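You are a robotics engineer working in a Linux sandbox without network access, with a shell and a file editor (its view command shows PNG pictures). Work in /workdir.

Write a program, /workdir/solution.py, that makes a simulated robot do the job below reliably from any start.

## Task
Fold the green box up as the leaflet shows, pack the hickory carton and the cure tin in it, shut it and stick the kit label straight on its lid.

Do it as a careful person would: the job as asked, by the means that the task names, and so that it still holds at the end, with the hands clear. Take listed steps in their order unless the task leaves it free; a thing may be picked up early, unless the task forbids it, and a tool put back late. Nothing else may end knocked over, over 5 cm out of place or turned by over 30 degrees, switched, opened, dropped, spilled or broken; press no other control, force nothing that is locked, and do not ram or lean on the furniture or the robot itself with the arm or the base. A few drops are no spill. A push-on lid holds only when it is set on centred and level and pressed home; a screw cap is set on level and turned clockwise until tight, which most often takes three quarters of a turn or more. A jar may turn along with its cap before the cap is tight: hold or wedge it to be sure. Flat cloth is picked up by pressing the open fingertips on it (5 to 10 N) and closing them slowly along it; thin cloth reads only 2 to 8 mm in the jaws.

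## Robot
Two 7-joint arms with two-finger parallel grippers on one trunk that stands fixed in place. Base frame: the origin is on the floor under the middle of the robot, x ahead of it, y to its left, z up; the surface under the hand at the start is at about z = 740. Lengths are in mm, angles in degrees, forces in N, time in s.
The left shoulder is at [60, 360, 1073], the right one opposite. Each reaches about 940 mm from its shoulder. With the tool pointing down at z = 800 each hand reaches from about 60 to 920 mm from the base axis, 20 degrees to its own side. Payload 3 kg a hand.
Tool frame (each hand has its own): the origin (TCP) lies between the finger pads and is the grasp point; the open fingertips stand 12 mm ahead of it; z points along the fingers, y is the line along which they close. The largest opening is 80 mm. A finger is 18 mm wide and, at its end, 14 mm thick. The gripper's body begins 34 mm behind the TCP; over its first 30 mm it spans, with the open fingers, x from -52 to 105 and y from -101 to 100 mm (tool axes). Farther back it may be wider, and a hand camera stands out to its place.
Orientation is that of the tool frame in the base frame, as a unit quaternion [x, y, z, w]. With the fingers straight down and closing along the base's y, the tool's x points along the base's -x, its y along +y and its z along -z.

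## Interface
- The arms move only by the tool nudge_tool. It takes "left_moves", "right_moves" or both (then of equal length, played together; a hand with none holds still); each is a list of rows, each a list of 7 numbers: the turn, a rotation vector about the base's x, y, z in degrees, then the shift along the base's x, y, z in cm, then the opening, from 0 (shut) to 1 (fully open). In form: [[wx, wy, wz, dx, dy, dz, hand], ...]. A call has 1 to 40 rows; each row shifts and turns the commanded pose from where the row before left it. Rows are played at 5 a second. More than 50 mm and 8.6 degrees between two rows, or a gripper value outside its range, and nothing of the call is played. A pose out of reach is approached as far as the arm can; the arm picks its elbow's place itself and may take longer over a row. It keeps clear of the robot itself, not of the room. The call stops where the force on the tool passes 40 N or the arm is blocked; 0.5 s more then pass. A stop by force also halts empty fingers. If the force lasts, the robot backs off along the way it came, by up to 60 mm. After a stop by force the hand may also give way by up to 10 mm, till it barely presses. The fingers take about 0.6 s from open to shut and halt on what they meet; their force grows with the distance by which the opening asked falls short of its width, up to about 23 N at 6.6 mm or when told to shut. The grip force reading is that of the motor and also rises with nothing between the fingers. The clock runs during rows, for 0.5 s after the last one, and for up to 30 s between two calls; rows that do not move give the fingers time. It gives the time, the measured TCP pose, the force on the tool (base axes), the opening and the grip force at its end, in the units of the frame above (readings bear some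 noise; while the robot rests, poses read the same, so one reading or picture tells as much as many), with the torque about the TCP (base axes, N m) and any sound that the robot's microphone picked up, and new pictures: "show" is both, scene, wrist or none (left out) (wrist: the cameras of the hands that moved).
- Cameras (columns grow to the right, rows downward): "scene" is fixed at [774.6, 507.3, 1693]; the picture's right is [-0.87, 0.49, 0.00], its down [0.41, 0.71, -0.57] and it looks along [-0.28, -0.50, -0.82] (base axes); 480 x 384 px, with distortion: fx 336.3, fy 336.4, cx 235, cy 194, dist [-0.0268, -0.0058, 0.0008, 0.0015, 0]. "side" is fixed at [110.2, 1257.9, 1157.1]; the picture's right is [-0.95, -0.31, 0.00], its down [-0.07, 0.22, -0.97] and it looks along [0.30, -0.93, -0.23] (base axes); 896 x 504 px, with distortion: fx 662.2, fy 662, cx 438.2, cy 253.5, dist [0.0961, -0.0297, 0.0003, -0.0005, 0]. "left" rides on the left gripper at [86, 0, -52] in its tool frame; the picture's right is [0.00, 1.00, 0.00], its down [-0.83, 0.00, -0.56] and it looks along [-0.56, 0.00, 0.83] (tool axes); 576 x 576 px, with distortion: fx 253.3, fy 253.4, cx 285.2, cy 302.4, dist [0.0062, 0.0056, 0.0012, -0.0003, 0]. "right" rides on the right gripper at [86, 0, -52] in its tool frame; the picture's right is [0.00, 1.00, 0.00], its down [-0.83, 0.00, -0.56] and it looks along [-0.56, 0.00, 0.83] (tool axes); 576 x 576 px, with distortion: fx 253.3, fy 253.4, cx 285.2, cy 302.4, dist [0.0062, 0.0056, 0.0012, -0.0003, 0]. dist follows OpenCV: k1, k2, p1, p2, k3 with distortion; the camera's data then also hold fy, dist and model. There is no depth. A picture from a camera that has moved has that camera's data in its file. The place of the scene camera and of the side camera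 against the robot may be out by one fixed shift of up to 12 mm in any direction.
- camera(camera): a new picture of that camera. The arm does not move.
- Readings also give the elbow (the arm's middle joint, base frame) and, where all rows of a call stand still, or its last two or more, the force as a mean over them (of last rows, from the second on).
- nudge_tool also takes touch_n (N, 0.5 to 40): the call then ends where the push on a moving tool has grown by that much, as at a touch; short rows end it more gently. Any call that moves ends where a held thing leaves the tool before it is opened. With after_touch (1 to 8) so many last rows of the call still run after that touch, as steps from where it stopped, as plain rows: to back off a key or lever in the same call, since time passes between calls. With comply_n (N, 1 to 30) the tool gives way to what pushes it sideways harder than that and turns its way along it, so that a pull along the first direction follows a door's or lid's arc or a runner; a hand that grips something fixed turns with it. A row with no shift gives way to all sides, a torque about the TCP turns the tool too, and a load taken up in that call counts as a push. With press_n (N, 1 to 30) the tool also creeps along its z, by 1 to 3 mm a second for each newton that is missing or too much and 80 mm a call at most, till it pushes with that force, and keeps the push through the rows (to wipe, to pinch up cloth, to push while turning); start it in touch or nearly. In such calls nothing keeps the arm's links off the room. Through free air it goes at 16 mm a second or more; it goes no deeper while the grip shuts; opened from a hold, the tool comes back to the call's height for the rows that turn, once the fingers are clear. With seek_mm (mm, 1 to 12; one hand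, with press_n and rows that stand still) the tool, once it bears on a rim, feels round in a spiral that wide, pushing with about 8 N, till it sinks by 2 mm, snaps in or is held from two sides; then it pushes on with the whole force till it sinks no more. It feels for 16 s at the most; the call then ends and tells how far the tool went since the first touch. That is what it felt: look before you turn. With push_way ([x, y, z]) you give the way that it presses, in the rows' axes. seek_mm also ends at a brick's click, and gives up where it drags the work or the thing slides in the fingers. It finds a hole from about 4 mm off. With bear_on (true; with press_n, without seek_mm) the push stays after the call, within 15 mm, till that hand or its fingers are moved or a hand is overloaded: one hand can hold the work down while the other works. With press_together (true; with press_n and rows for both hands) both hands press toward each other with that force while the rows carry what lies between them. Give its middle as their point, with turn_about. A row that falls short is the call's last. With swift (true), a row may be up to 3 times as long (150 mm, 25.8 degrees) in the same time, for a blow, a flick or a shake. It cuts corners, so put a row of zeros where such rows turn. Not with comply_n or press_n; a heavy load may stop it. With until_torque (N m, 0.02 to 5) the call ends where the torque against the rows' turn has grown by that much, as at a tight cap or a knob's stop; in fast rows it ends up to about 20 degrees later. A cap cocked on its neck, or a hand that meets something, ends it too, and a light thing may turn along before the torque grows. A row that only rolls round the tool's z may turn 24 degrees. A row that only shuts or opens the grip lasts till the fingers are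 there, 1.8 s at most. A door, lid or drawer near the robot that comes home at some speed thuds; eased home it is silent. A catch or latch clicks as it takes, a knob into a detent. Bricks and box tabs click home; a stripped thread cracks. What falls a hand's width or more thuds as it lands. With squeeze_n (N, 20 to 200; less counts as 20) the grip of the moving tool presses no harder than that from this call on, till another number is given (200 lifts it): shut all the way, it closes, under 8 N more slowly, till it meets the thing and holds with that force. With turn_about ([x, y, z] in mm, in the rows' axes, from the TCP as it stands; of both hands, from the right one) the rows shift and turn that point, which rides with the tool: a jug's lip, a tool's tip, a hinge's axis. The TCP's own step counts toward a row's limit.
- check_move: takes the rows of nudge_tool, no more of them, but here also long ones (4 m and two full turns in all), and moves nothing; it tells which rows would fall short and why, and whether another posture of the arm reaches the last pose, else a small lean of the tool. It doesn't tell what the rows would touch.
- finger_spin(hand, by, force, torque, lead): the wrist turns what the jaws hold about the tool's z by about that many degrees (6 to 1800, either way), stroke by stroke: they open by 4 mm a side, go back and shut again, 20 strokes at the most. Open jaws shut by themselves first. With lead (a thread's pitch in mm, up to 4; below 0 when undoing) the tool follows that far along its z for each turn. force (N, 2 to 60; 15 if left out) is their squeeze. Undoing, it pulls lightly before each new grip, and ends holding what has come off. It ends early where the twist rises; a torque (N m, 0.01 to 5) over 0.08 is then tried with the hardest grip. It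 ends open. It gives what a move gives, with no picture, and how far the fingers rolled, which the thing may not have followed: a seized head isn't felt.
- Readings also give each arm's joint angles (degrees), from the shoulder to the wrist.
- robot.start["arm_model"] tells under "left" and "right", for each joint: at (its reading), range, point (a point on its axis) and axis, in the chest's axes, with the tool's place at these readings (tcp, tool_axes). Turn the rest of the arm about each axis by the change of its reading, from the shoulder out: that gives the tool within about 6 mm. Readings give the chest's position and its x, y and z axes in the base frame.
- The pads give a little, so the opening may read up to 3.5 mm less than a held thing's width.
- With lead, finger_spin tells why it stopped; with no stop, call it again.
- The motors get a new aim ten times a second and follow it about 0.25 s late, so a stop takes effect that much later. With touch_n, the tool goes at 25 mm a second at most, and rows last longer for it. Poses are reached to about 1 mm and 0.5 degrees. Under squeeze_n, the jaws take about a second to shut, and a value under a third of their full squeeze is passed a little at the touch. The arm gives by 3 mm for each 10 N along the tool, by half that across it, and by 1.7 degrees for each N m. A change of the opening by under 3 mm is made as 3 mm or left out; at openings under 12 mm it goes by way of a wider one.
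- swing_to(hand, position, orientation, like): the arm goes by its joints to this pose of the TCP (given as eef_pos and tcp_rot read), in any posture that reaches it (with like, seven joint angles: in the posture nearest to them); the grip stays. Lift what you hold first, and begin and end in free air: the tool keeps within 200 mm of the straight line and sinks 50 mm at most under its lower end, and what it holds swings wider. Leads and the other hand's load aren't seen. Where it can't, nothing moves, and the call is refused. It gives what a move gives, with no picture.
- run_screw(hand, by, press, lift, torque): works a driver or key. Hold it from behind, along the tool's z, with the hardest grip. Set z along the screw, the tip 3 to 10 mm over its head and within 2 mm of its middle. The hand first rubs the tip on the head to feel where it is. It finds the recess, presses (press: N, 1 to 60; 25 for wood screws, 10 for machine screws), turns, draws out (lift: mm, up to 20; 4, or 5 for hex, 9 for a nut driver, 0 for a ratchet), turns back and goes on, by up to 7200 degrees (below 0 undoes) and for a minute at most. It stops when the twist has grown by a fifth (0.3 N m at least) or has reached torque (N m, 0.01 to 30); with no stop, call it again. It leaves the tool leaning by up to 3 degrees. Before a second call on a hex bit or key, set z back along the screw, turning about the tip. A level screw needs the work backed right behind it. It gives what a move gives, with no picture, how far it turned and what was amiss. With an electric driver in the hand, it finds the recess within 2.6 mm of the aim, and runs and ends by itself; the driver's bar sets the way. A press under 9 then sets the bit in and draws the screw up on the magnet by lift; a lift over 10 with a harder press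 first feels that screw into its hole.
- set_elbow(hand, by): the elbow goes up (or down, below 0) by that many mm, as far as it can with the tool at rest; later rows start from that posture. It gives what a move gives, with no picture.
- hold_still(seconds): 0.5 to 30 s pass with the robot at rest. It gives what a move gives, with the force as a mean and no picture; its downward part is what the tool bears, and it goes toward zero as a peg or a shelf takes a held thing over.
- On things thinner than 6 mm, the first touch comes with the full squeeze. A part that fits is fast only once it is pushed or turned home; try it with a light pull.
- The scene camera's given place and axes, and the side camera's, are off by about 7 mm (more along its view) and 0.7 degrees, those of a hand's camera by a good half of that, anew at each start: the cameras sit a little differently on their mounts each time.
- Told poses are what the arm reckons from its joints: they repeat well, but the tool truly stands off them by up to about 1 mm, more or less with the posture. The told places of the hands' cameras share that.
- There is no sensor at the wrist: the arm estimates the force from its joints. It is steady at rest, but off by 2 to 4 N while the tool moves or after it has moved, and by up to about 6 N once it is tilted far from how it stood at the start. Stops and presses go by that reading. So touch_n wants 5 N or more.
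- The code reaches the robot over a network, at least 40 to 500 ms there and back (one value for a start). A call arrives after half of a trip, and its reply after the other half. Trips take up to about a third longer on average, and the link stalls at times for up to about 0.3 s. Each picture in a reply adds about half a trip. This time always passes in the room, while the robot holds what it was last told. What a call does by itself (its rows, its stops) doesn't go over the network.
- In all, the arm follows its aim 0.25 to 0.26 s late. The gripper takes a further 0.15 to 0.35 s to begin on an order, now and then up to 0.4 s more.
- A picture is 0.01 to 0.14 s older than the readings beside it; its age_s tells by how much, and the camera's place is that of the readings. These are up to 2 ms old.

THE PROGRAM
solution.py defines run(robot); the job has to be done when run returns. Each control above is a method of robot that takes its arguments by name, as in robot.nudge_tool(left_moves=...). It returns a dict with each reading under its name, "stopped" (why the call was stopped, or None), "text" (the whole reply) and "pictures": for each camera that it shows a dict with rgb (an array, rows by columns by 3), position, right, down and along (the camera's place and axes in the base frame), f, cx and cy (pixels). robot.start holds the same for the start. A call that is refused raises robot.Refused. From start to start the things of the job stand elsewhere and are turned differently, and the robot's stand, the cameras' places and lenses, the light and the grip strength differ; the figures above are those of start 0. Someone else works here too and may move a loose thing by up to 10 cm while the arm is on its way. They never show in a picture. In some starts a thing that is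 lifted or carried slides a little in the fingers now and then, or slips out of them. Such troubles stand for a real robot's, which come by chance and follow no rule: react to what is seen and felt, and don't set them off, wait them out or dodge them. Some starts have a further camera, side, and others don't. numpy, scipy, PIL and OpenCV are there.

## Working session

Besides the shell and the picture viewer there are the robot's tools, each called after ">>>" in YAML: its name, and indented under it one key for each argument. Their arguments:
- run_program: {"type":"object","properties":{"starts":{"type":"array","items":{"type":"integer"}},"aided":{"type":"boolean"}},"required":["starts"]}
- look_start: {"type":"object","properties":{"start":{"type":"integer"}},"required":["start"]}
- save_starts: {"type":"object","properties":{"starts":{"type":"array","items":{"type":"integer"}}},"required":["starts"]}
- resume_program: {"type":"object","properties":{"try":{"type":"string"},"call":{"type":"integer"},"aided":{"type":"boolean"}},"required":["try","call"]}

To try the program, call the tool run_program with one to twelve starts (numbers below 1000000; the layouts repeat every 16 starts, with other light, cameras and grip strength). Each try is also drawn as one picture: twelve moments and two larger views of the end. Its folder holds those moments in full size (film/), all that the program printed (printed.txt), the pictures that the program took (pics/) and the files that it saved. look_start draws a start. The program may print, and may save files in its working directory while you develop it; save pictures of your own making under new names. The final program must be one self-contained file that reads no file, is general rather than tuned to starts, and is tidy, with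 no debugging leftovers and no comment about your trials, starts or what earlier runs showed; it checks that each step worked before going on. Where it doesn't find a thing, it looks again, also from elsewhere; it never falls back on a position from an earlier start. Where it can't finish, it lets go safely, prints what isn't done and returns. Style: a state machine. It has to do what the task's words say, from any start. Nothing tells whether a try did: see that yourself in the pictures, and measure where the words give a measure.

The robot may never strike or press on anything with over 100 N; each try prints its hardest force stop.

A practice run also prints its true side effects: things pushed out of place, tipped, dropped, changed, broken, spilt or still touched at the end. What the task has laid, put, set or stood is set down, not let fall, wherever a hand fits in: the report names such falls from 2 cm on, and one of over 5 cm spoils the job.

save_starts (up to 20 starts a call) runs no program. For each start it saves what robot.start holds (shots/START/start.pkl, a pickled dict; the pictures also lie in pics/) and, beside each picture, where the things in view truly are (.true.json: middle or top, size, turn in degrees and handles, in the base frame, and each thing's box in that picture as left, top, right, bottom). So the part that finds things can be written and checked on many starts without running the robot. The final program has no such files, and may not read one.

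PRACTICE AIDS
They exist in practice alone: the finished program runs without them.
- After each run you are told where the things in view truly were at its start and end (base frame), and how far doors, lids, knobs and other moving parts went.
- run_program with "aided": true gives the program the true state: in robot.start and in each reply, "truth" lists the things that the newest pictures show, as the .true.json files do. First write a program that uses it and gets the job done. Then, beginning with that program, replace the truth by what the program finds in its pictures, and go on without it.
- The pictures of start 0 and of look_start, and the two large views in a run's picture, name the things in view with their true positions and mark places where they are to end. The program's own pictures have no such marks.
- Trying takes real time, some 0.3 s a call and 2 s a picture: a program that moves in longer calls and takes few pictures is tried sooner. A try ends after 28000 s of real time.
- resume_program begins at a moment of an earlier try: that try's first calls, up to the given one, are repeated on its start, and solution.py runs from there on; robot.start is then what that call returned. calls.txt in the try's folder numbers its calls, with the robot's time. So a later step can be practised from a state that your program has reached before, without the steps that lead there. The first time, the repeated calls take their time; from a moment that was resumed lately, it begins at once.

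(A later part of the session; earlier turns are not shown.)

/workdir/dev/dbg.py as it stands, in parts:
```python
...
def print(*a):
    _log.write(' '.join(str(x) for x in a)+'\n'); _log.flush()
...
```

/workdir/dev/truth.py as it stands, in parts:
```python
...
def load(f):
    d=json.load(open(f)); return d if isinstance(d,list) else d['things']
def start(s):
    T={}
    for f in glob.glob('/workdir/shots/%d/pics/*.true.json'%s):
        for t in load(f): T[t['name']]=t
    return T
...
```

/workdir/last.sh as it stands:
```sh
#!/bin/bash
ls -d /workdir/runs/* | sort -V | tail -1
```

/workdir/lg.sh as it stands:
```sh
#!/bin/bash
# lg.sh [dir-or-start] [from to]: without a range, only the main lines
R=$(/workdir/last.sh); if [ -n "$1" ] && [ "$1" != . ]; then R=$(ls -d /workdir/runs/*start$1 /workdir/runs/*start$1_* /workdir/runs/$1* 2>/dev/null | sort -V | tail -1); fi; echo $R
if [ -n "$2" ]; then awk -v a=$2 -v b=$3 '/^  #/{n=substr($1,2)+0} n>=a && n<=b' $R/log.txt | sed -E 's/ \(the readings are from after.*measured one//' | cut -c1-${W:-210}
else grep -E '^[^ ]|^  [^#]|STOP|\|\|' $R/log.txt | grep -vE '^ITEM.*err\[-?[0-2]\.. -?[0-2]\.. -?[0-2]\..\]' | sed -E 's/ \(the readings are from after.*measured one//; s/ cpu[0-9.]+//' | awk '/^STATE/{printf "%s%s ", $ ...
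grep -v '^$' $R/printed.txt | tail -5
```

>>> resume_program:
  try: "103_start13"
  call: 261
  aided: true

```text
start 13: the program ran to its end; ended at 888 s after 72 calls; force stops 0; side effects: none; picture: runs/104_start13/film.png
truly, at the start (base frame, mm): green box middle [557.0, 101.0, 741.0], turned -84.0 degrees; hickory carton middle [721.0, 413.0, 750.0], turned -80.0 degrees; green box inside top [561.0, 101.0, 743.0], turned -84.0 degrees; cure tin middle [501.0, 439.0, 750.0], turned 119.0 degrees; kit label middle [673.0, -256.0, 815.0], turned -63.0 degrees; green box right wall top middle [577.0, -75.0, 741.0], turned to 0.0 degrees (shut 90.0, open 0.0); green box right inner wall middle [581.0, -110.0, 741.0], turned to 0.0 degrees (shut 90.0, open 0.0); green box right outer wall middle [573.0, -40.0, 741.0], turned to 0.0 degrees (shut 90.0, open 0.0); green box right front ear middle [475.0, -44.0, 741.0], turned to -0.0 degrees (shut 90.0, open 0.0); green box right back ear middle [669.0, -23.0, 741.0], turned to 0.0 degrees (shut 90.0, open 0.0); label feeder middle [697.0, -245.0, 777.0], turned -63.0 degrees; green box front wall middle [459.0, 90.0, 741.0], turned to 0.0 degrees (shut 90.0, open 0.0); green box back wall middle [656.0, 111.0, 741.0], turned to -0.0 degrees (shut 90.0, open 0.0); green box left inner wall middle [534.0, 311.0, 741.0], turned to 0.0 degrees (shut 90.0, open 0.0); green box right lid wing middle [767.0, 2.0, 741.0], turned to 0.0 degrees (shut 90.0, open 0.0); green box left wall top middle [538.0, 276.0, 741.0], turned to 0.0 degrees (shut 90.0, open 0.0)
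truly, at the end (base frame, mm): green box middle [501.0, 48.0, 741.0], turned -91.0 degrees; green box inside top [505.0, 47.0, 743.0], turned -91.0 degrees; cure tin middle [504.0, 89.0, 753.0], turned 178.0 degrees; kit label middle [507.0, 15.0, 806.0], turned -93.0 degrees; label feeder middle [697.0, -245.0, 777.0], turned -63.0 degrees; green box right wall top middle [499.0, -58.0, 807.0], turned to 89.1 degrees (shut 90.0, open 0.0); green box left wall top middle [503.0, 153.0, 807.0], turned to 86.5 degrees (shut 90.0, open 0.0); green box left back ear middle [539.0, 152.0, 772.0], turned to 89.6 degrees (shut 90.0, open 0.0); green box right lid wing middle [500.0, -49.0, 780.0], turned to 92.0 degrees (shut 90.0, open 0.0); green box right outer wall middle [499.0, -61.0, 774.0], turned to 89.6 degrees (shut 90.0, open 0.0); green box left lid wing middle [503.0, 144.0, 780.0], turned to 91.4 degrees (shut 90.0, open 0.0); green box left outer wall middle [503.0, 156.0, 774.0], turned to 89.6 degrees (shut 90.0, open 0.0); green box right inner wall middle [499.0, -54.0, 775.0], turned to 90.3 degrees (shut 90.0, open 0.0); green box left inner wall middle [503.0, 149.0, 775.0], turned to 92.8 degrees (shut 90.0, open 0.0); green box lid middle [502.0, 48.0, 804.0], turned to 91.5 degrees (shut 90.0, open 0.0); green box back wall middle [567.0, 46.0, 774.0], turned to 90.6 degrees (shut 90.0, open 0.0)
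truly, parts that move: green box right wall top turns from 90 (shut) to 0 (open) degrees: 0 at the start, 0 to 89.1 on the way, 89.1 at the end; green box right inner wall turns from 90 (shut) to 0 (open) degrees: 0 at the start, 0 to 90.3 on the way, 90.3 at the end; green box right outer wall turns from 90 (shut) to 0 (open) degrees: 0 at the start, 0 to 89.6 on the way, 89.6 at the end; green box right front ear turns from 90 (shut) to 0 (open) degrees: -0 at the start, -0 to 89.6 on the way, 89.6 at the end; green box right back ear turns from 90 (shut) to 0 (open) degrees: 0 at the start, 0 to 0 on the way, 0 at the end; green box front wall turns from 90 (shut) to 0 (open) degrees: 0 at the start, 0 to 90.5 on the way, 89.4 at the end; green box back wall turns from 90 (shut) to 0 (open) degrees: -0 at the start, -0 to 91.2 on the way, 90.6 at the end; green box left inner wall turns from 90 (shut) to 0 (open) degrees: 0 at the start, 0 to 92.8 on the way, 92.8 at the end
```

```bash
cd /workdir; W=200 ./lg.sh 13 270 400 | grep -v swing_to | grep -v fold_wing: | sed -E 's/ (LT|LI|RT|RI)=[0-9]+//g'
```

```text
/workdir/runs/104_start13
  #270 hold_by_tuck:1241 t=720 | r[45.0 72.6 230.0] F[2 1 3] g2.8 ## F=90 B=90 lid=-2 Rw=92 box[-1 0] y1
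  #271 hold_by_tuck:1242 t=722 | r[45.0 72.4 230.0] F[-0 1 8] g2.8 ## F=90 B=90 lid=-2 Rw=92 box[-1 0] y1
  #272 fold_tuck:1268 t=727 | r[45.0 166.3 141.1] F[-1 5 7] g2.8 ## F=90 B=89 lid=-67 tk=107 Rw=92 box[-1 0] y-0
  #273 fold_tuck:1269 t=729 | r[45.3 106.7 213.0] F[-1 5 5] g2.8 ## F=90 B=91 lid=-28 tk=52 Rw=92 box[-0 -1] y-0
  #274 unpinch:1003 t=734 | r[245.4 87.1 291.9] F[-1 0 1] g44.6 ## F=90 B=91 box[-0 -1] y-0
  #275 carry_box:1026 t=735 | l[-35.7 -67.0 42.3] F[-0 1 -1] g2.8 J[-12 15 29 157 20 8 -95][23 5 10 123 -26 33 -38] ## F=90 B=91 box[-0 -1] y-0 tilt1
  #276 carry_box:1028 t=738 | l[-36.0 -66.3 46.2] F[-1 1 -1] g2.8 J[16 20 19 147 12 9 -68][23 5 10 123 -26 33 -38] ## F=88 B=91 tk=52 box[0 0] y0 tilt2
  #277 carry_box:1029 t=740 | l[-35.9 -66.6 42.6] F[-0 1 0] g2.8 J[16 20 19 147 12 8 -68][23 5 10 123 -26 33 -38] ## F=89 B=91 tk=52 box[0 0] y0 tilt1
  #278 unpinch:1003 t=744 | l[-194.1 -102.4 132.1] F[2 0 0] g44.6 J[3 -11 17 165 30 25 -98][23 5 10 123 -26 33 -38] ## F=90 lid=-28 tk=52 Lw=92 Rw=92 box[0 1] y0
STATE fold_tuck #278 t=744
  #279 snap:1415 t=747 | l[-250.5 20.5 359.1] F[3 1 1] g79.6 | r[249.4 19.9 360.2] F[-1 -2 0] g79.6 ## lid=-28 tk=52 Lw=92 Rw=92 box[0 1] y0
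LOOK #279 q=0.47 [532 50 -90] cpu1.5 err[30.6 0.2 0.3] F=58 B=88 lid=-7(-28) tk=119(52)
STATE shut #281 t=753
  #282 shut_lid:1293 t=755 | r[329.9 58.8 200.3] F[-1 0 0] g79.6 ## lid=-28 tk=52 Lw=92 Rw=92 box[0 0] y0
  #283 shut_lid:1294 t=759 | l[0.0 174.6 228.0] F[2 0 1] g69.6 ## B=91 lid=-28 tk=52 Lw=92 Rw=92 box[0 0] y0
  #284 drive:1285 t=760 | l[-0.3 162.1 225.1] F[1 3 2] g69.6 ## B=91 lid=-28 tk=52 Lw=92 Rw=92 box[0 0] y0
  #285 drive:1285 t=764 | l[-0.5 79.6 223.2] F[1 2 2] g69.6 ## B=91 lid=-5 tk=64 Lw=92 Rw=92 box[0 0] y0
  #286 drive:1285 t=767 | l[-0.2 44.6 198.0] F[1 2 6] g69.6 ## F=90 B=91 lid=7 tk=80 Lw=92 Rw=92 box[0 0] y0
  #287 drive:1285 t=770 | l[0.3 1.2 168.9] F[2 0 5] g69.8 ## F=90 B=91 lid=30 tk=89 Lw=92 Rw=92 box[1 -0] y0
  #288 shut_lid:1299 t=775 | r[19.2 74.9 42.4] F[-2 -3 -1] g79.6 ## B=91 lid=29 tk=90 Lw=92 Rw=92 box[1 -0] y0
  #289 drive:1285 t=777 | l[0.2 -15.8 150.2] F[1 1 6] g56.4 ## F=90 B=91 lid=38 tk=96 Lw=92 Rw=92 box[1 -0] y0
  #290 drive:1285 t=780 | l[-0.1 -25.0 124.1] F[2 -3 6] g39.6 J[20 12 14 140 -53 17 -7][-5 64 46 83 -11 66 -151] ## F=90 B=91 lid=48 tk=115 Lw=92 Rw=92 box[0 0] y0
  #291 drive:1285 t=781 | l[-0.1 -31.8 108.7] F[-0 -1 7] g41.2 J[25 14 9 140 -73 16 12][-5 64 46 83 -11 66 -151] ## F=90 B=91 lid=57 tk=115 Lw=92 Rw=92 box[0 1] y0
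  #292 drive:1285 t=783 | l[0.2 -33.7 93.1] F[2 1 5] g44.0 J[27 16 7 138 -86 17 25][-5 64 46 83 -11 66 -151] ## F=90 B=91 lid=65 tk=116 Lw=92 Rw=92 box[0 1] y0
  #293 drive:1285 t=785 | l[0.1 -35.4 80.4] F[1 -2 5] g51.2 J[28 18 7 137 -90 17 30][-5 64 46 83 -11 66 -151] ## F=90 B=91 lid=72 tk=110 Lw=92 Rw=92 box[0 1] y0
  #294 shut_lid:1305 t=787 | l[-0.4 -47.7 74.4] F[2 3 5] g70.2 J[26 18 8 139 -82 16 22][-6 64 46 83 -11 66 -151] ## F=89 B=91 lid=74 tk=101 Lw=92 Rw=92 box[-0 -1] y0
  #295 shut_lid:1306 t=788 | l[0.3 -53.9 63.3] F[3 2 3] g69.6 J[16 20 18 140 -51 16 -9][-6 64 46 83 -11 66 -151] ## F=89 B=91 lid=87 tk=92 Lw=92 Rw=92 box[-0 -1] y0
  #296 shut_lid:1307 t=793 | r[260.0 58.9 219.3] F[-0 -0 0] g79.6 ## F=89 lid=87 tk=92 Lw=92 Rw=92 box[-0 -1] y0
  #297 shut_lid:1308 t=796 | l[0.1 -52.5 56.8] F[-1 -0 11] g70.0 J[18 21 16 139 -54 16 -6][-32 5 49 131 -4 46 -116] ## F=89 lid=91 tk=88 Lw=92 Rw=92 box[-0 -1] y0
  #298 shut_lid:1309 t=799 | l[-60.3 -74.9 196.1] F[3 1 1] g69.6 ## F=89 B=91 lid=91 tk=88 Lw=92 box[-0 -1] y0
STATE shut #298 t=799
  #299 snap:1415 t=802 | l[-250.1 19.6 359.5] F[1 0 1] g79.6 | r[250.0 20.3 359.9] F[-1 -1 -0] g79.6 ## lid=91 Lw=92 Rw=92 box[-0 -1] y0
LOOK #299 q=0.92 [500 50 -90] cpu0.4 err[-0.4 -0.1 -0.4] F=90 B=90 lid=84(91) tk=90
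STATE stick_label #301 t=807
  #302 check_move every row is in reach
  #303 snap:1415 t=809 | r[-0.3 -19.1 230.0] F[-1 -0 -1] g79.6 ## B=91 Lw=92 Rw=92 box[-350 -18] y-27
  #304 face_label:1735 t=812 | r[-0.7 -85.2 130.7] F[-2 -0 2] g55.6 J[-10 1 10 112 21 68 -98][-26 16 34 144 20 -0 -131] ## B=91 lid=91 Lw=92 Rw=92 box[-351 -18] y-27
  #305 peel_label:1324 t=816 | r[0.7 -28.2 69.6] F[-0 0 2] g55.6 J[-10 1 10 112 21 68 -98][-11 30 21 132 16 -4 -128] ## B=91 lid=91 tk=88 Rw=92 box[-351 -18] y-27
  #306 peel_label:1325 t=819 | r[0.7 -12.1 88.0] F[-1 2 1] g55.6 J[-10 1 10 112 21 68 -98][-8 28 18 130 15 -1 -126] ## B=91 lid=91 Lw=92 Rw=92 box[-351 -18] y-27
  #307 peel_label:1326 t=821 | r[-0.3 -33.5 84.8] F[-2 7 15] g3.2 J[-10 1 10 112 21 68 -98][-14 28 24 134 15 -5 -127] ## B=91 lid=91 tk=88 Rw=92 box[-351 -18] y-27
  #308 peel_label:1327 t=823 | r[0.2 -37.6 90.0] F[1 3 4] g0.4 J[-10 1 10 112 21 68 -98][-10 26 19 134 15 -1 -126] ## B=91 lid=91 Lw=92 Rw=92 box[-351 -18] y-27
  #309 peel_label:1328 t=826 | r[-0.8 -11.2 138.6] F[-1 0 2] g0.4 J[-10 1 10 112 21 68 -98][-8 21 18 130 17 6 -125] ## B=91 lid=91 Lw=92 Rw=92 box[-351 -18] y-27
  #310 peel_label:1329 t=829 | r[0.4 -0.3 200.0] F[-1 1 2] g0.4 J[-10 1 10 112 21 68 -98][-6 14 16 129 15 14 -122] ## B=91 lid=91 Lw=92 Rw=92 box[-351 -18] y-27
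  #311 stick_label:1707 t=834 | r[19.5 0.9 190.4] F[-2 1 3] g0.4 J[-10 1 10 112 21 68 -98][120 40 -73 139 -6 2 -24] ## F=89 B=91 lid=91 tk=88 Lw=92 Rw=92 box[-0 0] y0
  #312 lay_label:1351 t=835 | r[19.4 1.1 151.2] F[-1 1 4] g0.4 J[-10 1 10 112 21 68 -98][114 44 -67 138 -5 -3 -21] ## F=89 B=91 lid=91 tk=88 Lw=92 Rw=92 box[-0 0] y0
  #313 lay_label:1352 t=837 | r[17.7 0.1 139.9] F[-1 1 3] g0.4 J[-10 1 10 112 21 68 -98][113 46 -65 138 -4 -3 -20] ## F=89 B=91 lid=91 tk=88 Lw=92 Rw=92 box[-0 0] y0
  #314 lay_label:1353 t=842 | r[19.5 -25.6 85.9] F[-0 1 2] g0.4 J[-10 1 10 112 21 68 -98][113 52 -60 139 -1 -8 -15] ## F=89 B=91 lid=91 tk=88 Lw=92 Rw=92 box[-0 0] y0
  #315 lay_label:1354 t=844 | l[-170.7 59.4 149.5] F[1 3 -0] g0.0 ## F=89 B=91 lid=91 tk=88 Lw=92 Rw=92 box[-0 0] y-1
  #316 press_on_lid:1335 t=847 | l[10.8 45.6 82.0] F[-28 5 18] g0.0 ## F=89 B=91 lid=91 tk=88 Lw=92 Rw=92 box[3 0] y-1
  #317 press_on_lid:1336 t=848 | l[10.4 46.4 80.5] F[1 2 2] g0.0 TOUCH ## F=89 B=91 lid=91 tk=89 Lw=91 Rw=92 box[2 0] y-1
  #318 press_on_lid:1338 t=850 | l[10.9 45.9 74.1] F[2 1 3] g0.0 ## F=89 B=91 lid=91 tk=89 Lw=91 Rw=92 box[2 0] y-1
  #319 lay_label:1356 t=852 | r[33.9 -23.0 80.9] F[-0 5 6] g19.2 J[12 38 20 103 0 59 -65][112 52 -59 141 0 -12 -13] ## F=89 B=91 lid=91 tk=89 Lw=91 Rw=92 box[3 0] y-1
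  #320 lay_label:1357 t=857 | r[18.3 -77.0 85.9] F[-1 2 2] g20.4 J[12 38 20 103 0 59 -65][123 52 -62 144 1 -6 -12] ## F=89 B=91 lid=91 tk=88 Lw=91 Rw=92 box[2 1] y-1
  #321 lay_label:1358 t=860 | r[230.3 -60.2 219.8] F[-1 0 1] g20.4 J[12 38 20 103 0 59 -65][153 22 -126 149 25 47 -83] ## F=89 B=91 lid=91 tk=88 Lw=91 Rw=92 box[2 1] y-1
  #322 lay_label:1359 t=861 | l[10.9 45.4 88.8] F[2 1 -0] g0.0 ## F=89 B=91 lid=91 tk=88 Lw=91 Rw=92 box[2 1] y-1
  #323 press_on_lid:1335 t=863 | l[19.8 2.2 75.7] F[2 1 2] g0.0 ## F=89 B=91 lid=91 tk=88 Lw=91 Rw=92 box[2 1] y-1
  #324 press_on_lid:1336 t=865 | l[19.3 2.0 66.8] F[2 2 3] g0.0 TOUCH ## F=89 B=90 lid=92 tk=88 Lw=91 Rw=92 box[2 1] y-1
  #325 press_on_lid:1338 t=867 | l[19.2 2.7 66.5] F[2 -1 11] g0.0 ## F=89 B=90 lid=92 tk=88 Lw=91 Rw=92 box[2 1] y-1
  #326 press_on_lid:1340 t=868 | l[18.7 1.8 81.1] F[1 1 1] g0.0 ## F=89 B=90 lid=92 tk=88 Lw=91 Rw=92 box[2 1] y-1
  #327 press_on_lid:1335 t=871 | l[20.0 -35.6 75.5] F[0 0 2] g0.0 ## F=89 B=90 lid=92 tk=88 Lw=91 Rw=92 box[2 1] y-1
  #328 press_on_lid:1336 t=873 | l[19.1 -36.6 65.6] F[-1 1 4] g0.0 TOUCH ## F=89 B=91 lid=92 tk=88 Lw=91 Rw=92 box[2 1] y-1
  #329 press_on_lid:1338 t=874 | l[19.1 -36.5 65.3] F[-2 -1 10] g0.0 ## F=89 B=91 lid=92 tk=88 Lw=91 Rw=92 box[2 1] y-1
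  #330 press_on_lid:1340 t=876 | l[18.7 -35.8 81.5] F[-0 1 -0] g0.0 ## F=89 B=91 lid=92 tk=88 Lw=91 Rw=92 box[2 1] y-1
STATE finish #330 t=876
  #331 snap:1415 t=880 | l[-249.0 19.7 360.4] F[1 -0 0] g80.0 | r[250.0 19.6 360.3] F[-1 -0 1] g80.0 J[7 -17 -6 132 20 66 -98][137 24 -130 129 40 70 -102] ## lid=92 Lw=91 Rw=92 box[2 1] y-
LOOK #331 q=0.91 [501 48 -91] cpu0.2 err[-0.4 -0.2 0.1] F=90 B=89 lid=85(92) tk=90
FINISHED #333 t=887
```

View /workdir/runs/104_start13/film.png

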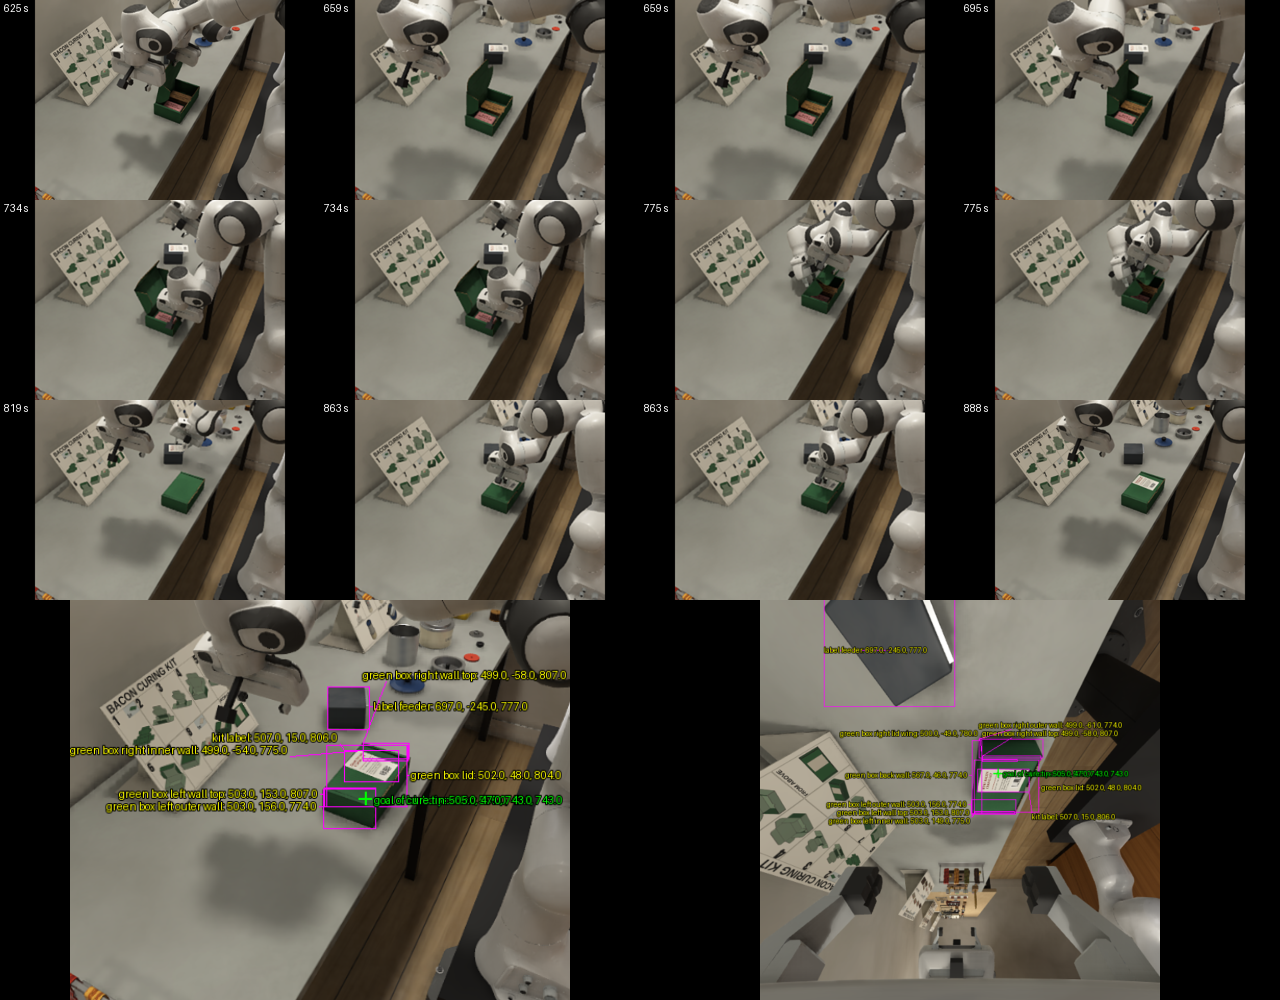

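```bash
cd /workdir; cat src/c_vision.py
```

```text
# ---------------------------------------------------------------- pictures

def hand_hulls(gap):
    """Convex parts of a hand, in tool axes from the middle of the fingertips."""
    hulls = [block((-31, 31), (-101, 101), (-112, -45)), block((-52, -31), (-17, 17), (-112, -54)),
             block((-50, 50), (-50, 50), (-290, -112)), block((80, 106), (-14, 14), (-80, -50)),
             block((31, 86), (-7, 7), (-100, -75))]
    for side in (-1, 1):
        inner = side * gap / 2
        hulls.append(block((-9, 9), (inner, inner + side * 14), (-20, 0)))
        hulls.append(np.vstack([block((-9, 9), (inner, inner + side * 15), [-18]),
                                block((-11, 11), (inner, inner + side * 28), [-46])]))
    return hulls


class View:
    """One picture of a hand camera. mount is that camera's turn and shift from its told place."""

    def __init__(self, arms, side, mount):
        shot = arms.reading["pictures"][HAND[side]]
        self.side, self.mount = side, mount
        self.told_eye = vec(*shot["position"]) - Z * TABLE_Z
        self.told_axes = np.array([shot["right"], shot["down"], shot["along"]]).T
        self.focal = vec(shot["f"], shot.get("fy", shot["f"]))
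        self.centre = vec(shot["cx"], shot["cy"])
        self.distortion = shot.get("dist", [0] * 5)
        rgb = cv2.GaussianBlur(np.asarray(shot["rgb"], np.float32), (0, 0), 0.7)
        self.size = rgb.shape[:2]
        self.hidden = self._robot_mask(arms)
        self.rgb, self.table_light = self._balanced(rgb)
        red, green, blue = np.moveaxis(self.rgb, 2, 0)
        self.light = self.rgb.mean(axis=2)
        self.greenness = green - (red + blue) / 2
        self.green = (green - np.maximum(red, blue) > 3 + 0.12 * green) & ~self.hidden

    def _robot_mask(self, arms):
        hulls = []
        for side in SIDES:
            tip, turn, gap = arms.on_table(side)
            parts = [turn.apply(hull) + tip for hull in hand_hulls(gap)]
            if side == self.side:
                hulls += parts[-4:]
            else:
                wrist, elbow = tip - turn.apply(Z) * 230, vec(*arms.reading[HAND[side] + "_elbow"]) - Z * TABLE_Z
                cube = block(*[(-65, 65)] * 3)
                hulls += parts + [cube + spot for spot in np.linspace(wrist, elbow, 6)]
        mask = cv2.dilate(self.paint(hulls), np.ones((15, 15), np.uint8)) > 0
        mask[int(self.centre[1] + 0.8 * self.focal[1]):] = True
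        return mask

    def _balanced(self, rgb):
        """The picture with its colour cast taken out, so that the table is grey, and how light that is."""
        pixels = rgb[::4, ::4][~self.hidden[::4, ::4]]
        top = pixels.max(axis=1)
        grey = pixels[(np.ptp(pixels, axis=1) < 0.2 * top) & (top > 60) & (top < 245)]
        if len(grey) < 200:
            return rgb, 200.0
        cast = np.median(grey / grey.mean(axis=1, keepdims=True), axis=0).astype(np.float32)
        return rgb / cast, float(np.percentile(grey.mean(axis=1), 60))

    @property
    def eye(self):
        return self.told_eye + self.told_axes @ self.mount[3:]

    def project(self, points, limit=1.9):
        """Pixels of table points; those too far off the axis give NaN."""
        axes = self.told_axes @ Rotation.from_rotvec(self.mount[:3], degrees=True).as_matrix()
        seen = (points - self.eye) @ axes
        x, y = np.moveaxis(seen[..., :2] / np.maximum(seen[..., 2:], 1e-3), -1, 0)
        square = np.minimum(x * x + y * y, 4.0)
        k1, k2, p1, p2, k3 = self.distortion
        gain = 1 + square * (k1 + square * (k2 + square * k3))
        gain = np.where((seen[..., 2] > 5) & (np.hypot(x, y) < limit), gain, np.nan)
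        bent = np.stack([x * gain + 2 * p1 * x * y + p2 * (square + 2 * x * x),
                         y * gain + 2 * p2 * x * y + p1 * (square + 2 * y * y)], axis=-1)
        return bent * self.focal + self.centre

    def outline(self, points, outs, tangents):
        """Pixels of outline points, and the outline's outward normals in the picture."""
        pixels = self.project(points)
        normals = unit(self.project(points + tangents) - pixels)[:, ::-1] * vec(1, -1)
        return pixels, normals * np.sign(np.sum(normals * (self.project(points + outs) - pixels), axis=1))[:, None]

    def paint(self, hulls, shrink=1):
        """A mask of convex bodies, at 1/shrink of the picture's size."""
        mask = np.zeros((self.size[0] // shrink, self.size[1] // shrink), np.uint8)
        pixels = (self.project(np.vstack(hulls), limit=8) + 0.5) / shrink - 0.5
        for part in np.split(pixels, np.cumsum([len(hull) for hull in hulls])[:-1]):
            part = part[np.isfinite(part[:, 0])]
            if len(part) > 2:
                cv2.fillConvexPoly(mask, cv2.convexHull((part * 16).astype(np.int32)), 1, shift=4)
        return mask

    def sample(self, image, pixels):
        """Values of an image at pixels; NaN outside the picture and behind the robot."""
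        spots = np.nan_to_num(pixels, nan=-9).astype(np.float32)
        known = np.where(self.hidden, np.nan, image).astype(np.float32)
        return cv2.remap(known, spots, None, cv2.INTER_LINEAR, borderValue=np.nan)


class Plan:
    """A grid over the table, on which pictures are laid out as seen from above."""

    CELL = 4.0
    xs, ys = np.arange(100, 1100, CELL), np.arange(-800, 900, CELL)

    @classmethod
    def layers(cls, views, feature, height):
        grid = np.stack(np.meshgrid(cls.xs, cls.ys, [height], indexing="ij"), axis=-1)[:, :, 0]
        return np.array([view.sample(feature(view), view.project(grid)) for view in views])

    @classmethod
    def votes(cls, views, feature, height):
        """From -1 where no view shows the feature to 1 where all do; 0 where none sees the spot."""
        layers = 2 * cls.layers(views, feature, height) - 1
        return (np.nansum(layers, axis=0) / np.maximum(np.isfinite(layers).sum(axis=0), 1)).astype(np.float32)

    @classmethod
    def stencil(cls, hulls, yaw, radius):
        size = int(radius / cls.CELL)
        mask = np.zeros((2 * size + 1, 2 * size + 1), np.uint8)
        for hull in hulls:
            cells = rot(Z, yaw).apply(hull)[:, 1::-1] / cls.CELL + size
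            cv2.fillConvexPoly(mask, cv2.convexHull((cells * 16).astype(np.int32)), 1, shift=4)
        return mask.astype(np.float32)

    @classmethod
    def cover(cls, hulls):
        """The cells under convex bodies."""
        mask = np.zeros((len(cls.xs), len(cls.ys)), np.uint8)
        for hull in hulls:
            cells = (hull[:, 1::-1] - (cls.ys[0], cls.xs[0])) / cls.CELL
            cv2.fillConvexPoly(mask, cv2.convexHull((cells * 16).astype(np.int32)), 1, shift=4)
        return mask > 0

    @classmethod
    def best_pose(cls, score, yaws):
        """The pose with the highest value among the maps score(yaw), and that value."""
        best = (-np.inf, None)
        for yaw in yaws:
            values = score(yaw)
            i, j = np.unravel_index(np.argmax(values), values.shape)
            if values[i, j] > best[0]:
                best = (values[i, j], vec(cls.xs[i], cls.ys[j], yaw))
        return best[::-1]


def correlate(image, stencil):
    return cv2.filter2D(image, -1, stencil, borderType=cv2.BORDER_CONSTANT)


# ---------------------------------------------------------------- fitting shapes to pictures

def edge_offsets(view, image, pixels, normals, reach, falling):
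    """How far out along each normal the best edge lies, and how steep it is.

    Where falling is set, only a fall of the image's value toward the outside counts.
    """
    steps = np.arange(-reach - 1, reach + 1.1, 0.5)
    line = pixels[:, None] + normals[:, None] * steps[:, None]
    beside = normals[:, None, ::-1] * vec(1.5, -1.5)
    profile = np.mean([view.sample(image, line + k * beside) for k in (-1, 0, 1)], axis=0)
    fall = (profile[:, :-2] - profile[:, 2:])
    fall = np.where(falling[:, None], fall, np.abs(fall))
    seen = np.isfinite(fall).all(axis=1)
    fall = np.nan_to_num(fall)
    peak = 1 + np.argmax((fall * (1 - 0.5 * (steps[1:-1] / reach) ** 2))[:, 1:-1], axis=1)
    before, top, after = (fall[np.arange(len(fall)), peak + k] for k in (-1, 0, 1))
    fine = np.clip((after - before) / np.maximum(2 * (2 * top - before - after), 1e-3), -1, 1)
    return steps[peak + 1] + 0.5 * fine, np.where(seen, top, np.nan)


def find_edges(shape, view, reach):
    """Match the shape's outline to a view: chosen points, their normals, targets and weights."""
    points, outs, tangents = shape.rims(view.eye)
    pixels, normals = view.outline(points, outs, tangents)
    image, clear, faint = shape.contrast(view, points, outs, tangents)
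    chosen = np.flatnonzero((clear | faint) & np.isfinite(normals[:, 0]))
    if len(chosen) == 0:
        return chosen, np.zeros((0, 2)), np.zeros((0, 2)), np.zeros(0)
    pixels, normals, clear = pixels[chosen], normals[chosen], clear[chosen]
    offsets, steepness = edge_offsets(view, image, pixels, normals, reach, clear)
    weights = np.clip(steepness / 3 - 0.5, 0, 1) * np.where(clear, 1, 0.4)
    seen = np.isfinite(weights)
    return chosen[seen], normals[seen], (pixels + normals * offsets[:, None])[seen], weights[seen]


def fit_edges(shape, views, spread, reaches=(8, 5, 3, 3), mounts=()):
    """Move the shape's outline onto the edges in the views; spread is how unsure its state is.

    The camera mounts that are given are fitted along. Returns the share of edge points that agree.
    """
    free = np.flatnonzero(spread)
    knobs = [(shape.state, k) for k in free] + [(mount, k) for mount in mounts for k in range(6)]
    doubt = np.r_[spread[free], np.tile([0.5, 0.5, 0.5, 4, 4, 4], len(mounts))]
    prior = np.r_[shape.state[free], np.zeros(6 * len(mounts))]

    def misses(matches):
        return np.concatenate([np.sum(normals * (view.project(shape.rims(view.eye)[0][chosen]) - targets), axis=1)
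                               for view, (chosen, normals, targets, _) in zip(views, matches)])

    for reach in reaches:
        matches = [find_edges(shape, view, reach) for view in views]
        weights = np.concatenate([match[3] for match in matches])
        miss = np.nan_to_num(misses(matches))
        if len(miss) < 12:
            return 0.0
        slopes = []
        for values, k in knobs:
            values[k] += 0.1
            slopes.append(np.nan_to_num(misses(matches) - miss) / 0.1)
            values[k] -= 0.1
        slopes, change = np.array(slopes).T, np.zeros(len(knobs))
        drift = prior - [values[k] for values, k in knobs]
        for scale in np.geomspace(reach / 2, max(0.7, reach / 6), 6):
            trust = weights / (1 + ((miss + slopes @ change) / scale) ** 2) ** 2
            change = np.linalg.solve(slopes.T @ (slopes * trust[:, None]) + np.diag(4 / doubt ** 2),
                                     4 * drift / doubt ** 2 - slopes.T @ (trust * miss))
        for (values, k), delta in zip(knobs, change):
            values[k] += delta
    return float(np.mean((np.abs(miss + slopes @ change) < 1.5) & (weights > 0.1)))


def mismatch_with(views, feature, shrink=3):
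    """A function that tells how badly convex bodies cover a feature: 0 is best, 1 is worst."""
    def small(mask):
        return cv2.resize(mask.astype(np.float32), None, fx=1 / shrink, fy=1 / shrink, interpolation=cv2.INTER_AREA)

    wanted = [(small(feature(view) & ~view.hidden), small(~view.hidden)) for view in views]

    def mismatch(hulls):
        shared = either = 1e-6
        for view, (mask, known) in zip(views, wanted):
            painted = view.paint(hulls, shrink) * known
            shared += np.minimum(painted, mask).sum()
            either += np.maximum(painted, mask).sum()
        return 1 - shared / either

    return mismatch


def descend(cost, state, steps, rounds=4):
    """Lower cost() by changing state in place, one entry at a time, in steps that shrink."""
    best = cost()
    for scale in 0.5 ** np.arange(rounds):
        for _ in range(4):
            before = best
            for k in np.flatnonzero(steps):
                for step in (steps[k] * scale, -steps[k] * scale):
                    while True:
                        state[k] += step
                        value = cost()
                        if value > best - 1e-5:
                            state[k] -= step
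                            break
                        best = value
            if best == before:
                break
    return best


def find_blank(views):
    """The flat blank, searched for all over the table; None if it is not there."""
    votes = Plan.votes(views, lambda view: view.green, CARD)
    hulls = Box.flat(TABLE).hulls()
    pose, score = Plan.best_pose(lambda yaw: correlate(votes, Plan.stencil(hulls, yaw, 340)), range(-180, 180, 4))
    return Box.flat(pose) if score > 0.5 * Plan.stencil(hulls, 0, 340).sum() else None


def edge_support(box, views, crease):
    """How much steeper the pictures are along a panel's outline than beside it."""
    total = 0.0
    for view in views:
        points, outs, tangents = box.rims(view.eye)
        own = RIM_OWNER == SLOT[crease]
        points, outs, tangents = points[own], outs[own], tangents[own]
        image, clear, faint = box.contrast(view, points, outs, tangents)
        pixels, normals = view.outline(points, outs, tangents)
        shows = (clear | faint) & np.isfinite(normals[:, 0])
        if shows.any():
            steepness = edge_offsets(view, image, pixels[shows], normals[shows], 1, clear[shows])[1]
            total += np.nansum(np.clip(steepness / 5, 0, 1) - 0.5)
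    return total


def follow_box(box, views, worked=()):
    """Bring the box up to date from the views; the creases in worked may stand at any angle.

    Returns the share of its outline that the pictures confirm.
    """
    mismatch = mismatch_with(views, lambda view: view.green)
    spread = np.r_[10, 10, 5, np.full(len(SLOT), 5.0)]

    def cost():
        return mismatch(box.hulls())

    def scan(crease, step):
        costs = {}
        for angle in np.arange(-36 * (crease[0] == "front ear"), 111, step):
            box[crease] = angle
            costs[angle] = cost() - 5e-4 * edge_support(box, views, crease) * (step < 5)
        box[crease] = min(costs, key=costs.get)

    def settle():
        descend(cost, box.state, (16, 16, 6), 3)
        for crease in worked:
            scan(crease, 6)
        descend(cost, box.state, np.r_[4, 4, 2, [4.0 * (crease in LARGE_CREASES) for crease in SLOT]], 2)
        fit_edges(box, views, spread, (6, 4))
        for crease in worked:
            if crease not in LARGE_CREASES:
                scan(crease, 3)
        return fit_edges(box, views, spread, (4, 3, 3))

    expected = box.state.copy()
    agreement = settle()
    if agreement < 0.6:
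        near = box.state.copy()
        box.state[:] = expected
        costs = {}
        for offset in block(range(-120, 121, 40), range(-120, 121, 40), range(-45, 46, 15)):
            box.state[:3] = expected[:3] + offset
            costs[tuple(box.pose)] = cost()
        box.state[:3] = min(costs, key=costs.get)
        wider = settle()
        if wider > agreement:
            return wider
        box.state[:] = near
    return agreement


def is_bare_table(view):
    slope = np.hypot(*np.gradient(np.log(cv2.GaussianBlur(view.light, (0, 0), 1.2) + 10)))
    smooth = cv2.dilate(slope, np.ones((3, 3), np.uint8)) < 0.035
    return smooth & (np.ptp(view.rgb, axis=2) < 6 + 0.1 * view.light) & (view.light > 0.42 * view.table_light)


def find_table_edge(views):
    """The x of the table's near edge."""
    votes = Plan.votes(views, lambda view: is_bare_table(view) | view.green, 0)
    profile = votes[:, np.abs(Plan.ys - 100) < 450].mean(axis=1)
    rise = np.convolve(profile, np.r_[np.ones(12), -np.ones(12)], "same")
    return float(Plan.xs[12 + np.argmax(rise[12:len(rise) // 2])]) - Plan.CELL


def find_label(views, edge):
    """The label on its dark feeder; None if it is not there."""
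    def stencil(yaw):
        label = Plan.stencil([slab(LABEL_WIDTH - 8, LABEL_LENGTH - 8, 0, 0)], yaw, 120)
        rest = Plan.stencil([FEEDER], yaw, 120) * (1 - Plan.stencil([slab(LABEL_WIDTH, LABEL_LENGTH, 0, 0)], yaw, 120))
        return (rest / rest.sum() - label / label.sum()) / 2

    votes = Plan.votes(views, lambda view: (view.light < 0.6 * view.table_light) & ~view.green, FEEDER_HEIGHT)
    votes[Plan.xs < edge] = -1
    pose, score = Plan.best_pose(lambda yaw: correlate(votes, stencil(yaw)), range(-180, 180, 5))
    if score < 0.6:
        return None
    label = Label(pose, FEEDER_HEIGHT)
    return label if fit_edges(label, views, vec(8, 8, 5, 2), (6, 4, 3, 3)) > 0.6 else None


def find_item(item, views, edge, base=0.0):
    """How the item lies on the table, flat or on its side; None if it is not seen."""
    def stencil(size, yaw):
        top = Plan.stencil([slab(size[0], size[1], 0, 0)], yaw, 110)
        ring = Plan.stencil([slab(size[0] + 44, size[1] + 44, 0, 0)], yaw, 110) - top
        return (top / top.sum() - ring / ring.sum()) / 2

    length, width, height = item.size
    found = []
    for size in ((length, width, height), (length, height, width)):
        votes = Plan.votes(views, item.colour, base + size[2])
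        votes[Plan.xs < edge] = -1
        pose, score = Plan.best_pose(lambda yaw: correlate(votes, stencil(size, yaw)), range(-90, 90, 10))
        if score < 0.45:
            continue
        near = [placed(pose, slab(size[0] + 50, size[1] + 50, base, base + 60))]
        mismatch = mismatch_with(views, lambda view: solid(item.colour(view)) & (view.paint(near) > 0), 1)
        shape = slab(size[0], size[1], base, base + size[2])
        found.append((descend(lambda: mismatch([placed(pose, shape)]), pose, (3, 3, 4), 3), Lie(pose, size)))
    worst, lie = min(found, key=lambda entry: entry[0], default=(1, None))
    return lie if worst < 0.4 else None


def solid(mask):
    """The mask with the print on a thing filled in."""
    return ndimage.binary_fill_holes(cv2.morphologyEx(mask.astype(np.uint8), cv2.MORPH_CLOSE, np.ones((5, 5), np.uint8)))


class Room:
    """How far each spot is from the nearest thing that stands up from the table, or from what was not seen."""

    def __init__(self, views, edge, low_things, tall_things):
        bare = (np.nan_to_num(Plan.layers(views, is_bare_table, 0)) > 0.9).any(axis=0)
        bare |= ndimage.binary_dilation(Plan.cover(low_things), iterations=5)
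        bare[Plan.xs < edge + 20] = True
        taken = ndimage.binary_opening(~bare, np.ones((2, 2))) | Plan.cover(tall_things)
        self.distance = (ndimage.distance_transform_edt(~taken) - ndimage.distance_transform_edt(taken)) * Plan.CELL

    def clearance(self, points):
        cells = (points[..., :2] - (Plan.xs[0], Plan.ys[0])) / Plan.CELL
        return ndimage.map_coordinates(self.distance, np.moveaxis(cells, -1, 0), order=1, mode="nearest")
```

```bash
cd /workdir; cat dev/kin.py | head -60; python3 - <<'E'
import pickle,numpy as np
np.set_printoptions(precision=2,suppress=True)
s=pickle.load(open('shots/13/start.pkl','rb'))
m=s['arm_model']['right']
print(m.keys() if isinstance(m,dict) else type(m))
for k,v in m.items():
    if isinstance(v,list) and isinstance(v[0],dict):
        for j in v: print(j)
    else: print(k,v)
E
```

```text
"""offline arm + hand + box model"""
import numpy as np, pickle
from scipy.spatial.transform import Rotation as Rot
np.set_printoptions(precision=1, suppress=True, linewidth=200)
A = lambda *a: np.array(a if len(a) > 1 else a[0], float)
unit = lambda v: A(v)/np.linalg.norm(v)
def frame(z, x):
    z = unit(z); x = A(x); x = unit(x - z*(x@z)); return Rot.from_matrix(np.c_[x, np.cross(z, x), z])
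def rot(axis, deg): return Rot.from_rotvec(unit(axis)*deg, degrees=True)
X, Y, Z = np.eye(3)
sind = lambda a: np.sin(np.radians(a)); cosd = lambda a: np.cos(np.radians(a))
M = pickle.load(open('/workdir/shots/13/start.pkl','rb'))['arm_model']
def rod(a, t):
    K = np.array([[0,-a[2],a[1]],[a[2],0,-a[0]],[-a[1],a[0],0]]); return np.eye(3)+np.sin(t)*K+(1-np.cos(t))*K@K
def fk(h, q):
    m = M[h]; R = np.eye(3); p = np.zeros(3); ax = []; pts = []
    for i in range(7):
        a = unit(m['axis'][i]); o = A(m['point'][i]); ax.append(R@a); pts.append(R@o+p+A(0,0,1073))
        Q = rod(a, np.radians(q[i]-m['at'][i])); p = p+R@(o-Q@o); R = R@Q
    return R@A(m['tcp'])+p+A(0,0,1073), R@A(m['tool_axes']).T, A(ax), A(pts)
def ik(h, p, R, q0=None, n=60):
    m = M[h]; lim = A(m['range']); q = A(m['at'] if q0 is None else q0); mid = lim.mean(1); half = (lim[:,1]-lim[:,0])/2
    for k in range(n):
        t, Q, ax, pts = fk(h, q)
        e = np.r_[(p-t)/300, Rot.from_matrix(R.as_matrix()@Q.T).as_rotvec()]
        J = np.vstack([np.cross(ax, t-pts).T/300, ax.T])
        Ji = J.T@np.linalg.inv(J@J.T+1e-3*np.eye(6))
        g = -((q-mid)/half)**7*0.5; g[2] -= q[2]/400
        dq = Ji@e+(np.eye(7)-np.linalg.pinv(J)@J)@g*(k < n-10)
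        dq *= min(1, 0.3/np.abs(dq).max()) if np.abs(dq).max() else 1
        q = np.clip(q+np.degrees(dq), lim[:,0], lim[:,1])
    t, Q, ax, pts = fk(h, q)
    err = np.linalg.norm(p-t)+5*np.degrees(Rot.from_matrix(R.as_matrix()@Q.T).magnitude())
    mar = np.minimum(q-lim[:,0], lim[:,1]-q); mar[3] = min(q[3]-27, 174-q[3])
    return q, err, mar, pts
def cuboid(x, y, z, s=6):
    g = [np.linspace(a, b, max(2, int((b-a)/s)+1)) for a, b in (x, y, z)]
    P = np.stack(np.meshgrid(*g, indexing='ij'), -1); m = np.zeros(P.shape[:3], bool)
    m[[0,-1]] = 1; m[:,[0,-1]] = 1; m[:,:,[0,-1]] = 1
    return P[m]
def cyl(r, z0, z1):
    return A([[r*np.cos(a), r*np.sin(a), z] for a in np.linspace(0, 2*np.pi, 40) for z in np.arange(z0, z1, 8)])
def hand(gap):
    """point clouds, tool axes from the fingertips' middle"""
    return {'f+': cuboid((-9,9),(gap/2,gap/2+14),(-46,0),4), 'f-': cuboid((-9,9),(-gap/2-14,-gap/2),(-46,0),4),
      'body': cuboid((-31,31),(-101,100),(-112,-46)), 'block': cuboid((-52,-31),(-17,17),(-112,-54)),
      'cam': np.r_[cuboid((80,106),(-14,14),(-80,-50)), cuboid((31,86),(-6,6),(-100,-75))], 'wrist': cyl(50,-290,-112)}
PAN = {'floor': (None, None, None, [(-108,-66.6),(108,-66.6),(108,66.6),(-108,66.6)]),
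 'F': ('floor', (0,-66.6), -X, [(-105,-66.6),(105,-66.6),(105,-131.6),(-105,-131.6)]),
 'B': ('floor', (0,66.6), X, [(-105,66.6),(105,66.6),(105,131.6),(-105,131.6)]),
 'lid': ('B', (0,131.6), X, [(-97,131.6),(97,131.6),(97,261),(-97,261)]),
 'tuck': ('lid', (0,261), X, [(-95,261),(95,261),(95,300),(80,320),(-80,320),(-95,300)])}
for s, n in ((-1,'L'),(1,'R')):
    m = lambda P: [(s*u, v) for u, v in P]
    PAN[n+'O'] = ('floor', (s*108.2,0), -s*Y, m([(108.2,-68),(173.3,-68),(173.3,68),(108.2,68)]))
    PAN[n+'T'] = (n+'O', (s*173.3,0), -s*Y, m([(173.3,-66),(180.1,-66),(180.1,66),(173.3,66)]))
    PAN[n+'I'] = (n+'T', (s*180.1,0), -s*Y, m([(180.1,-64),(243,-61),(243,61),(180.1,64)]))
    PAN[n+'Fe'] = ('F', (s*105,0), -s*Y, m([(105,-70),(168,-70),(168,-118),(156,-128),(105,-130)]))
    PAN[n+'Be'] = ('B', (s*105,0), -s*Y, m([(105,70),(168,70),(168,118),(156,128),(105,130)]))
    PAN[n+'w'] = ('lid', (s*97,0), -s*Y, m([(97,133),(120,141),(143,164),(154,190),(154,235),(97,255)]))
dict_keys(['at', 'range', 'point', 'axis', 'slides', 'tcp', 'tool_axes'])
at [26.08, 8.82, 2.91, 120.66, -0.6, 50.52, 29.36]
range [[-164.0, 164.0], [-99.0, 99.0], [-164.0, 164.0], [6.0, 174.0], [-164.0, 164.0], [-33.0, 179.0], [-209.0, 119.0]]
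point [[60.0, -360.0, 0.0], [60.0, -360.0, 0.0], [103.5, -338.7, 312.3], [174.8, -299.2, 299.6], [479.4, -129.0, 119.2], [479.4, -129.0, 119.2], [556.1, -85.9, 12.3]]
axis [[0.0, 0.0, 1.0], [-0.4396, 0.8982, 0.0], [0.1377, 0.0674, 0.9882], [-0.4841, 0.875, 0.0078], [0.6731, 0.3781, -0.6356], [-0.49, 0.8717, -0.0003], [0.0004, -0.0002, -1.0]]
slides [False, False, False, False, False, False, False]
tcp [556.2, -85.9, -87.7]
tool_axes [[-1.0, 0.0003, -0.0004], [0.0003, 1.0, -0.0002], [0.0004, -0.0002, -1.0]]
```

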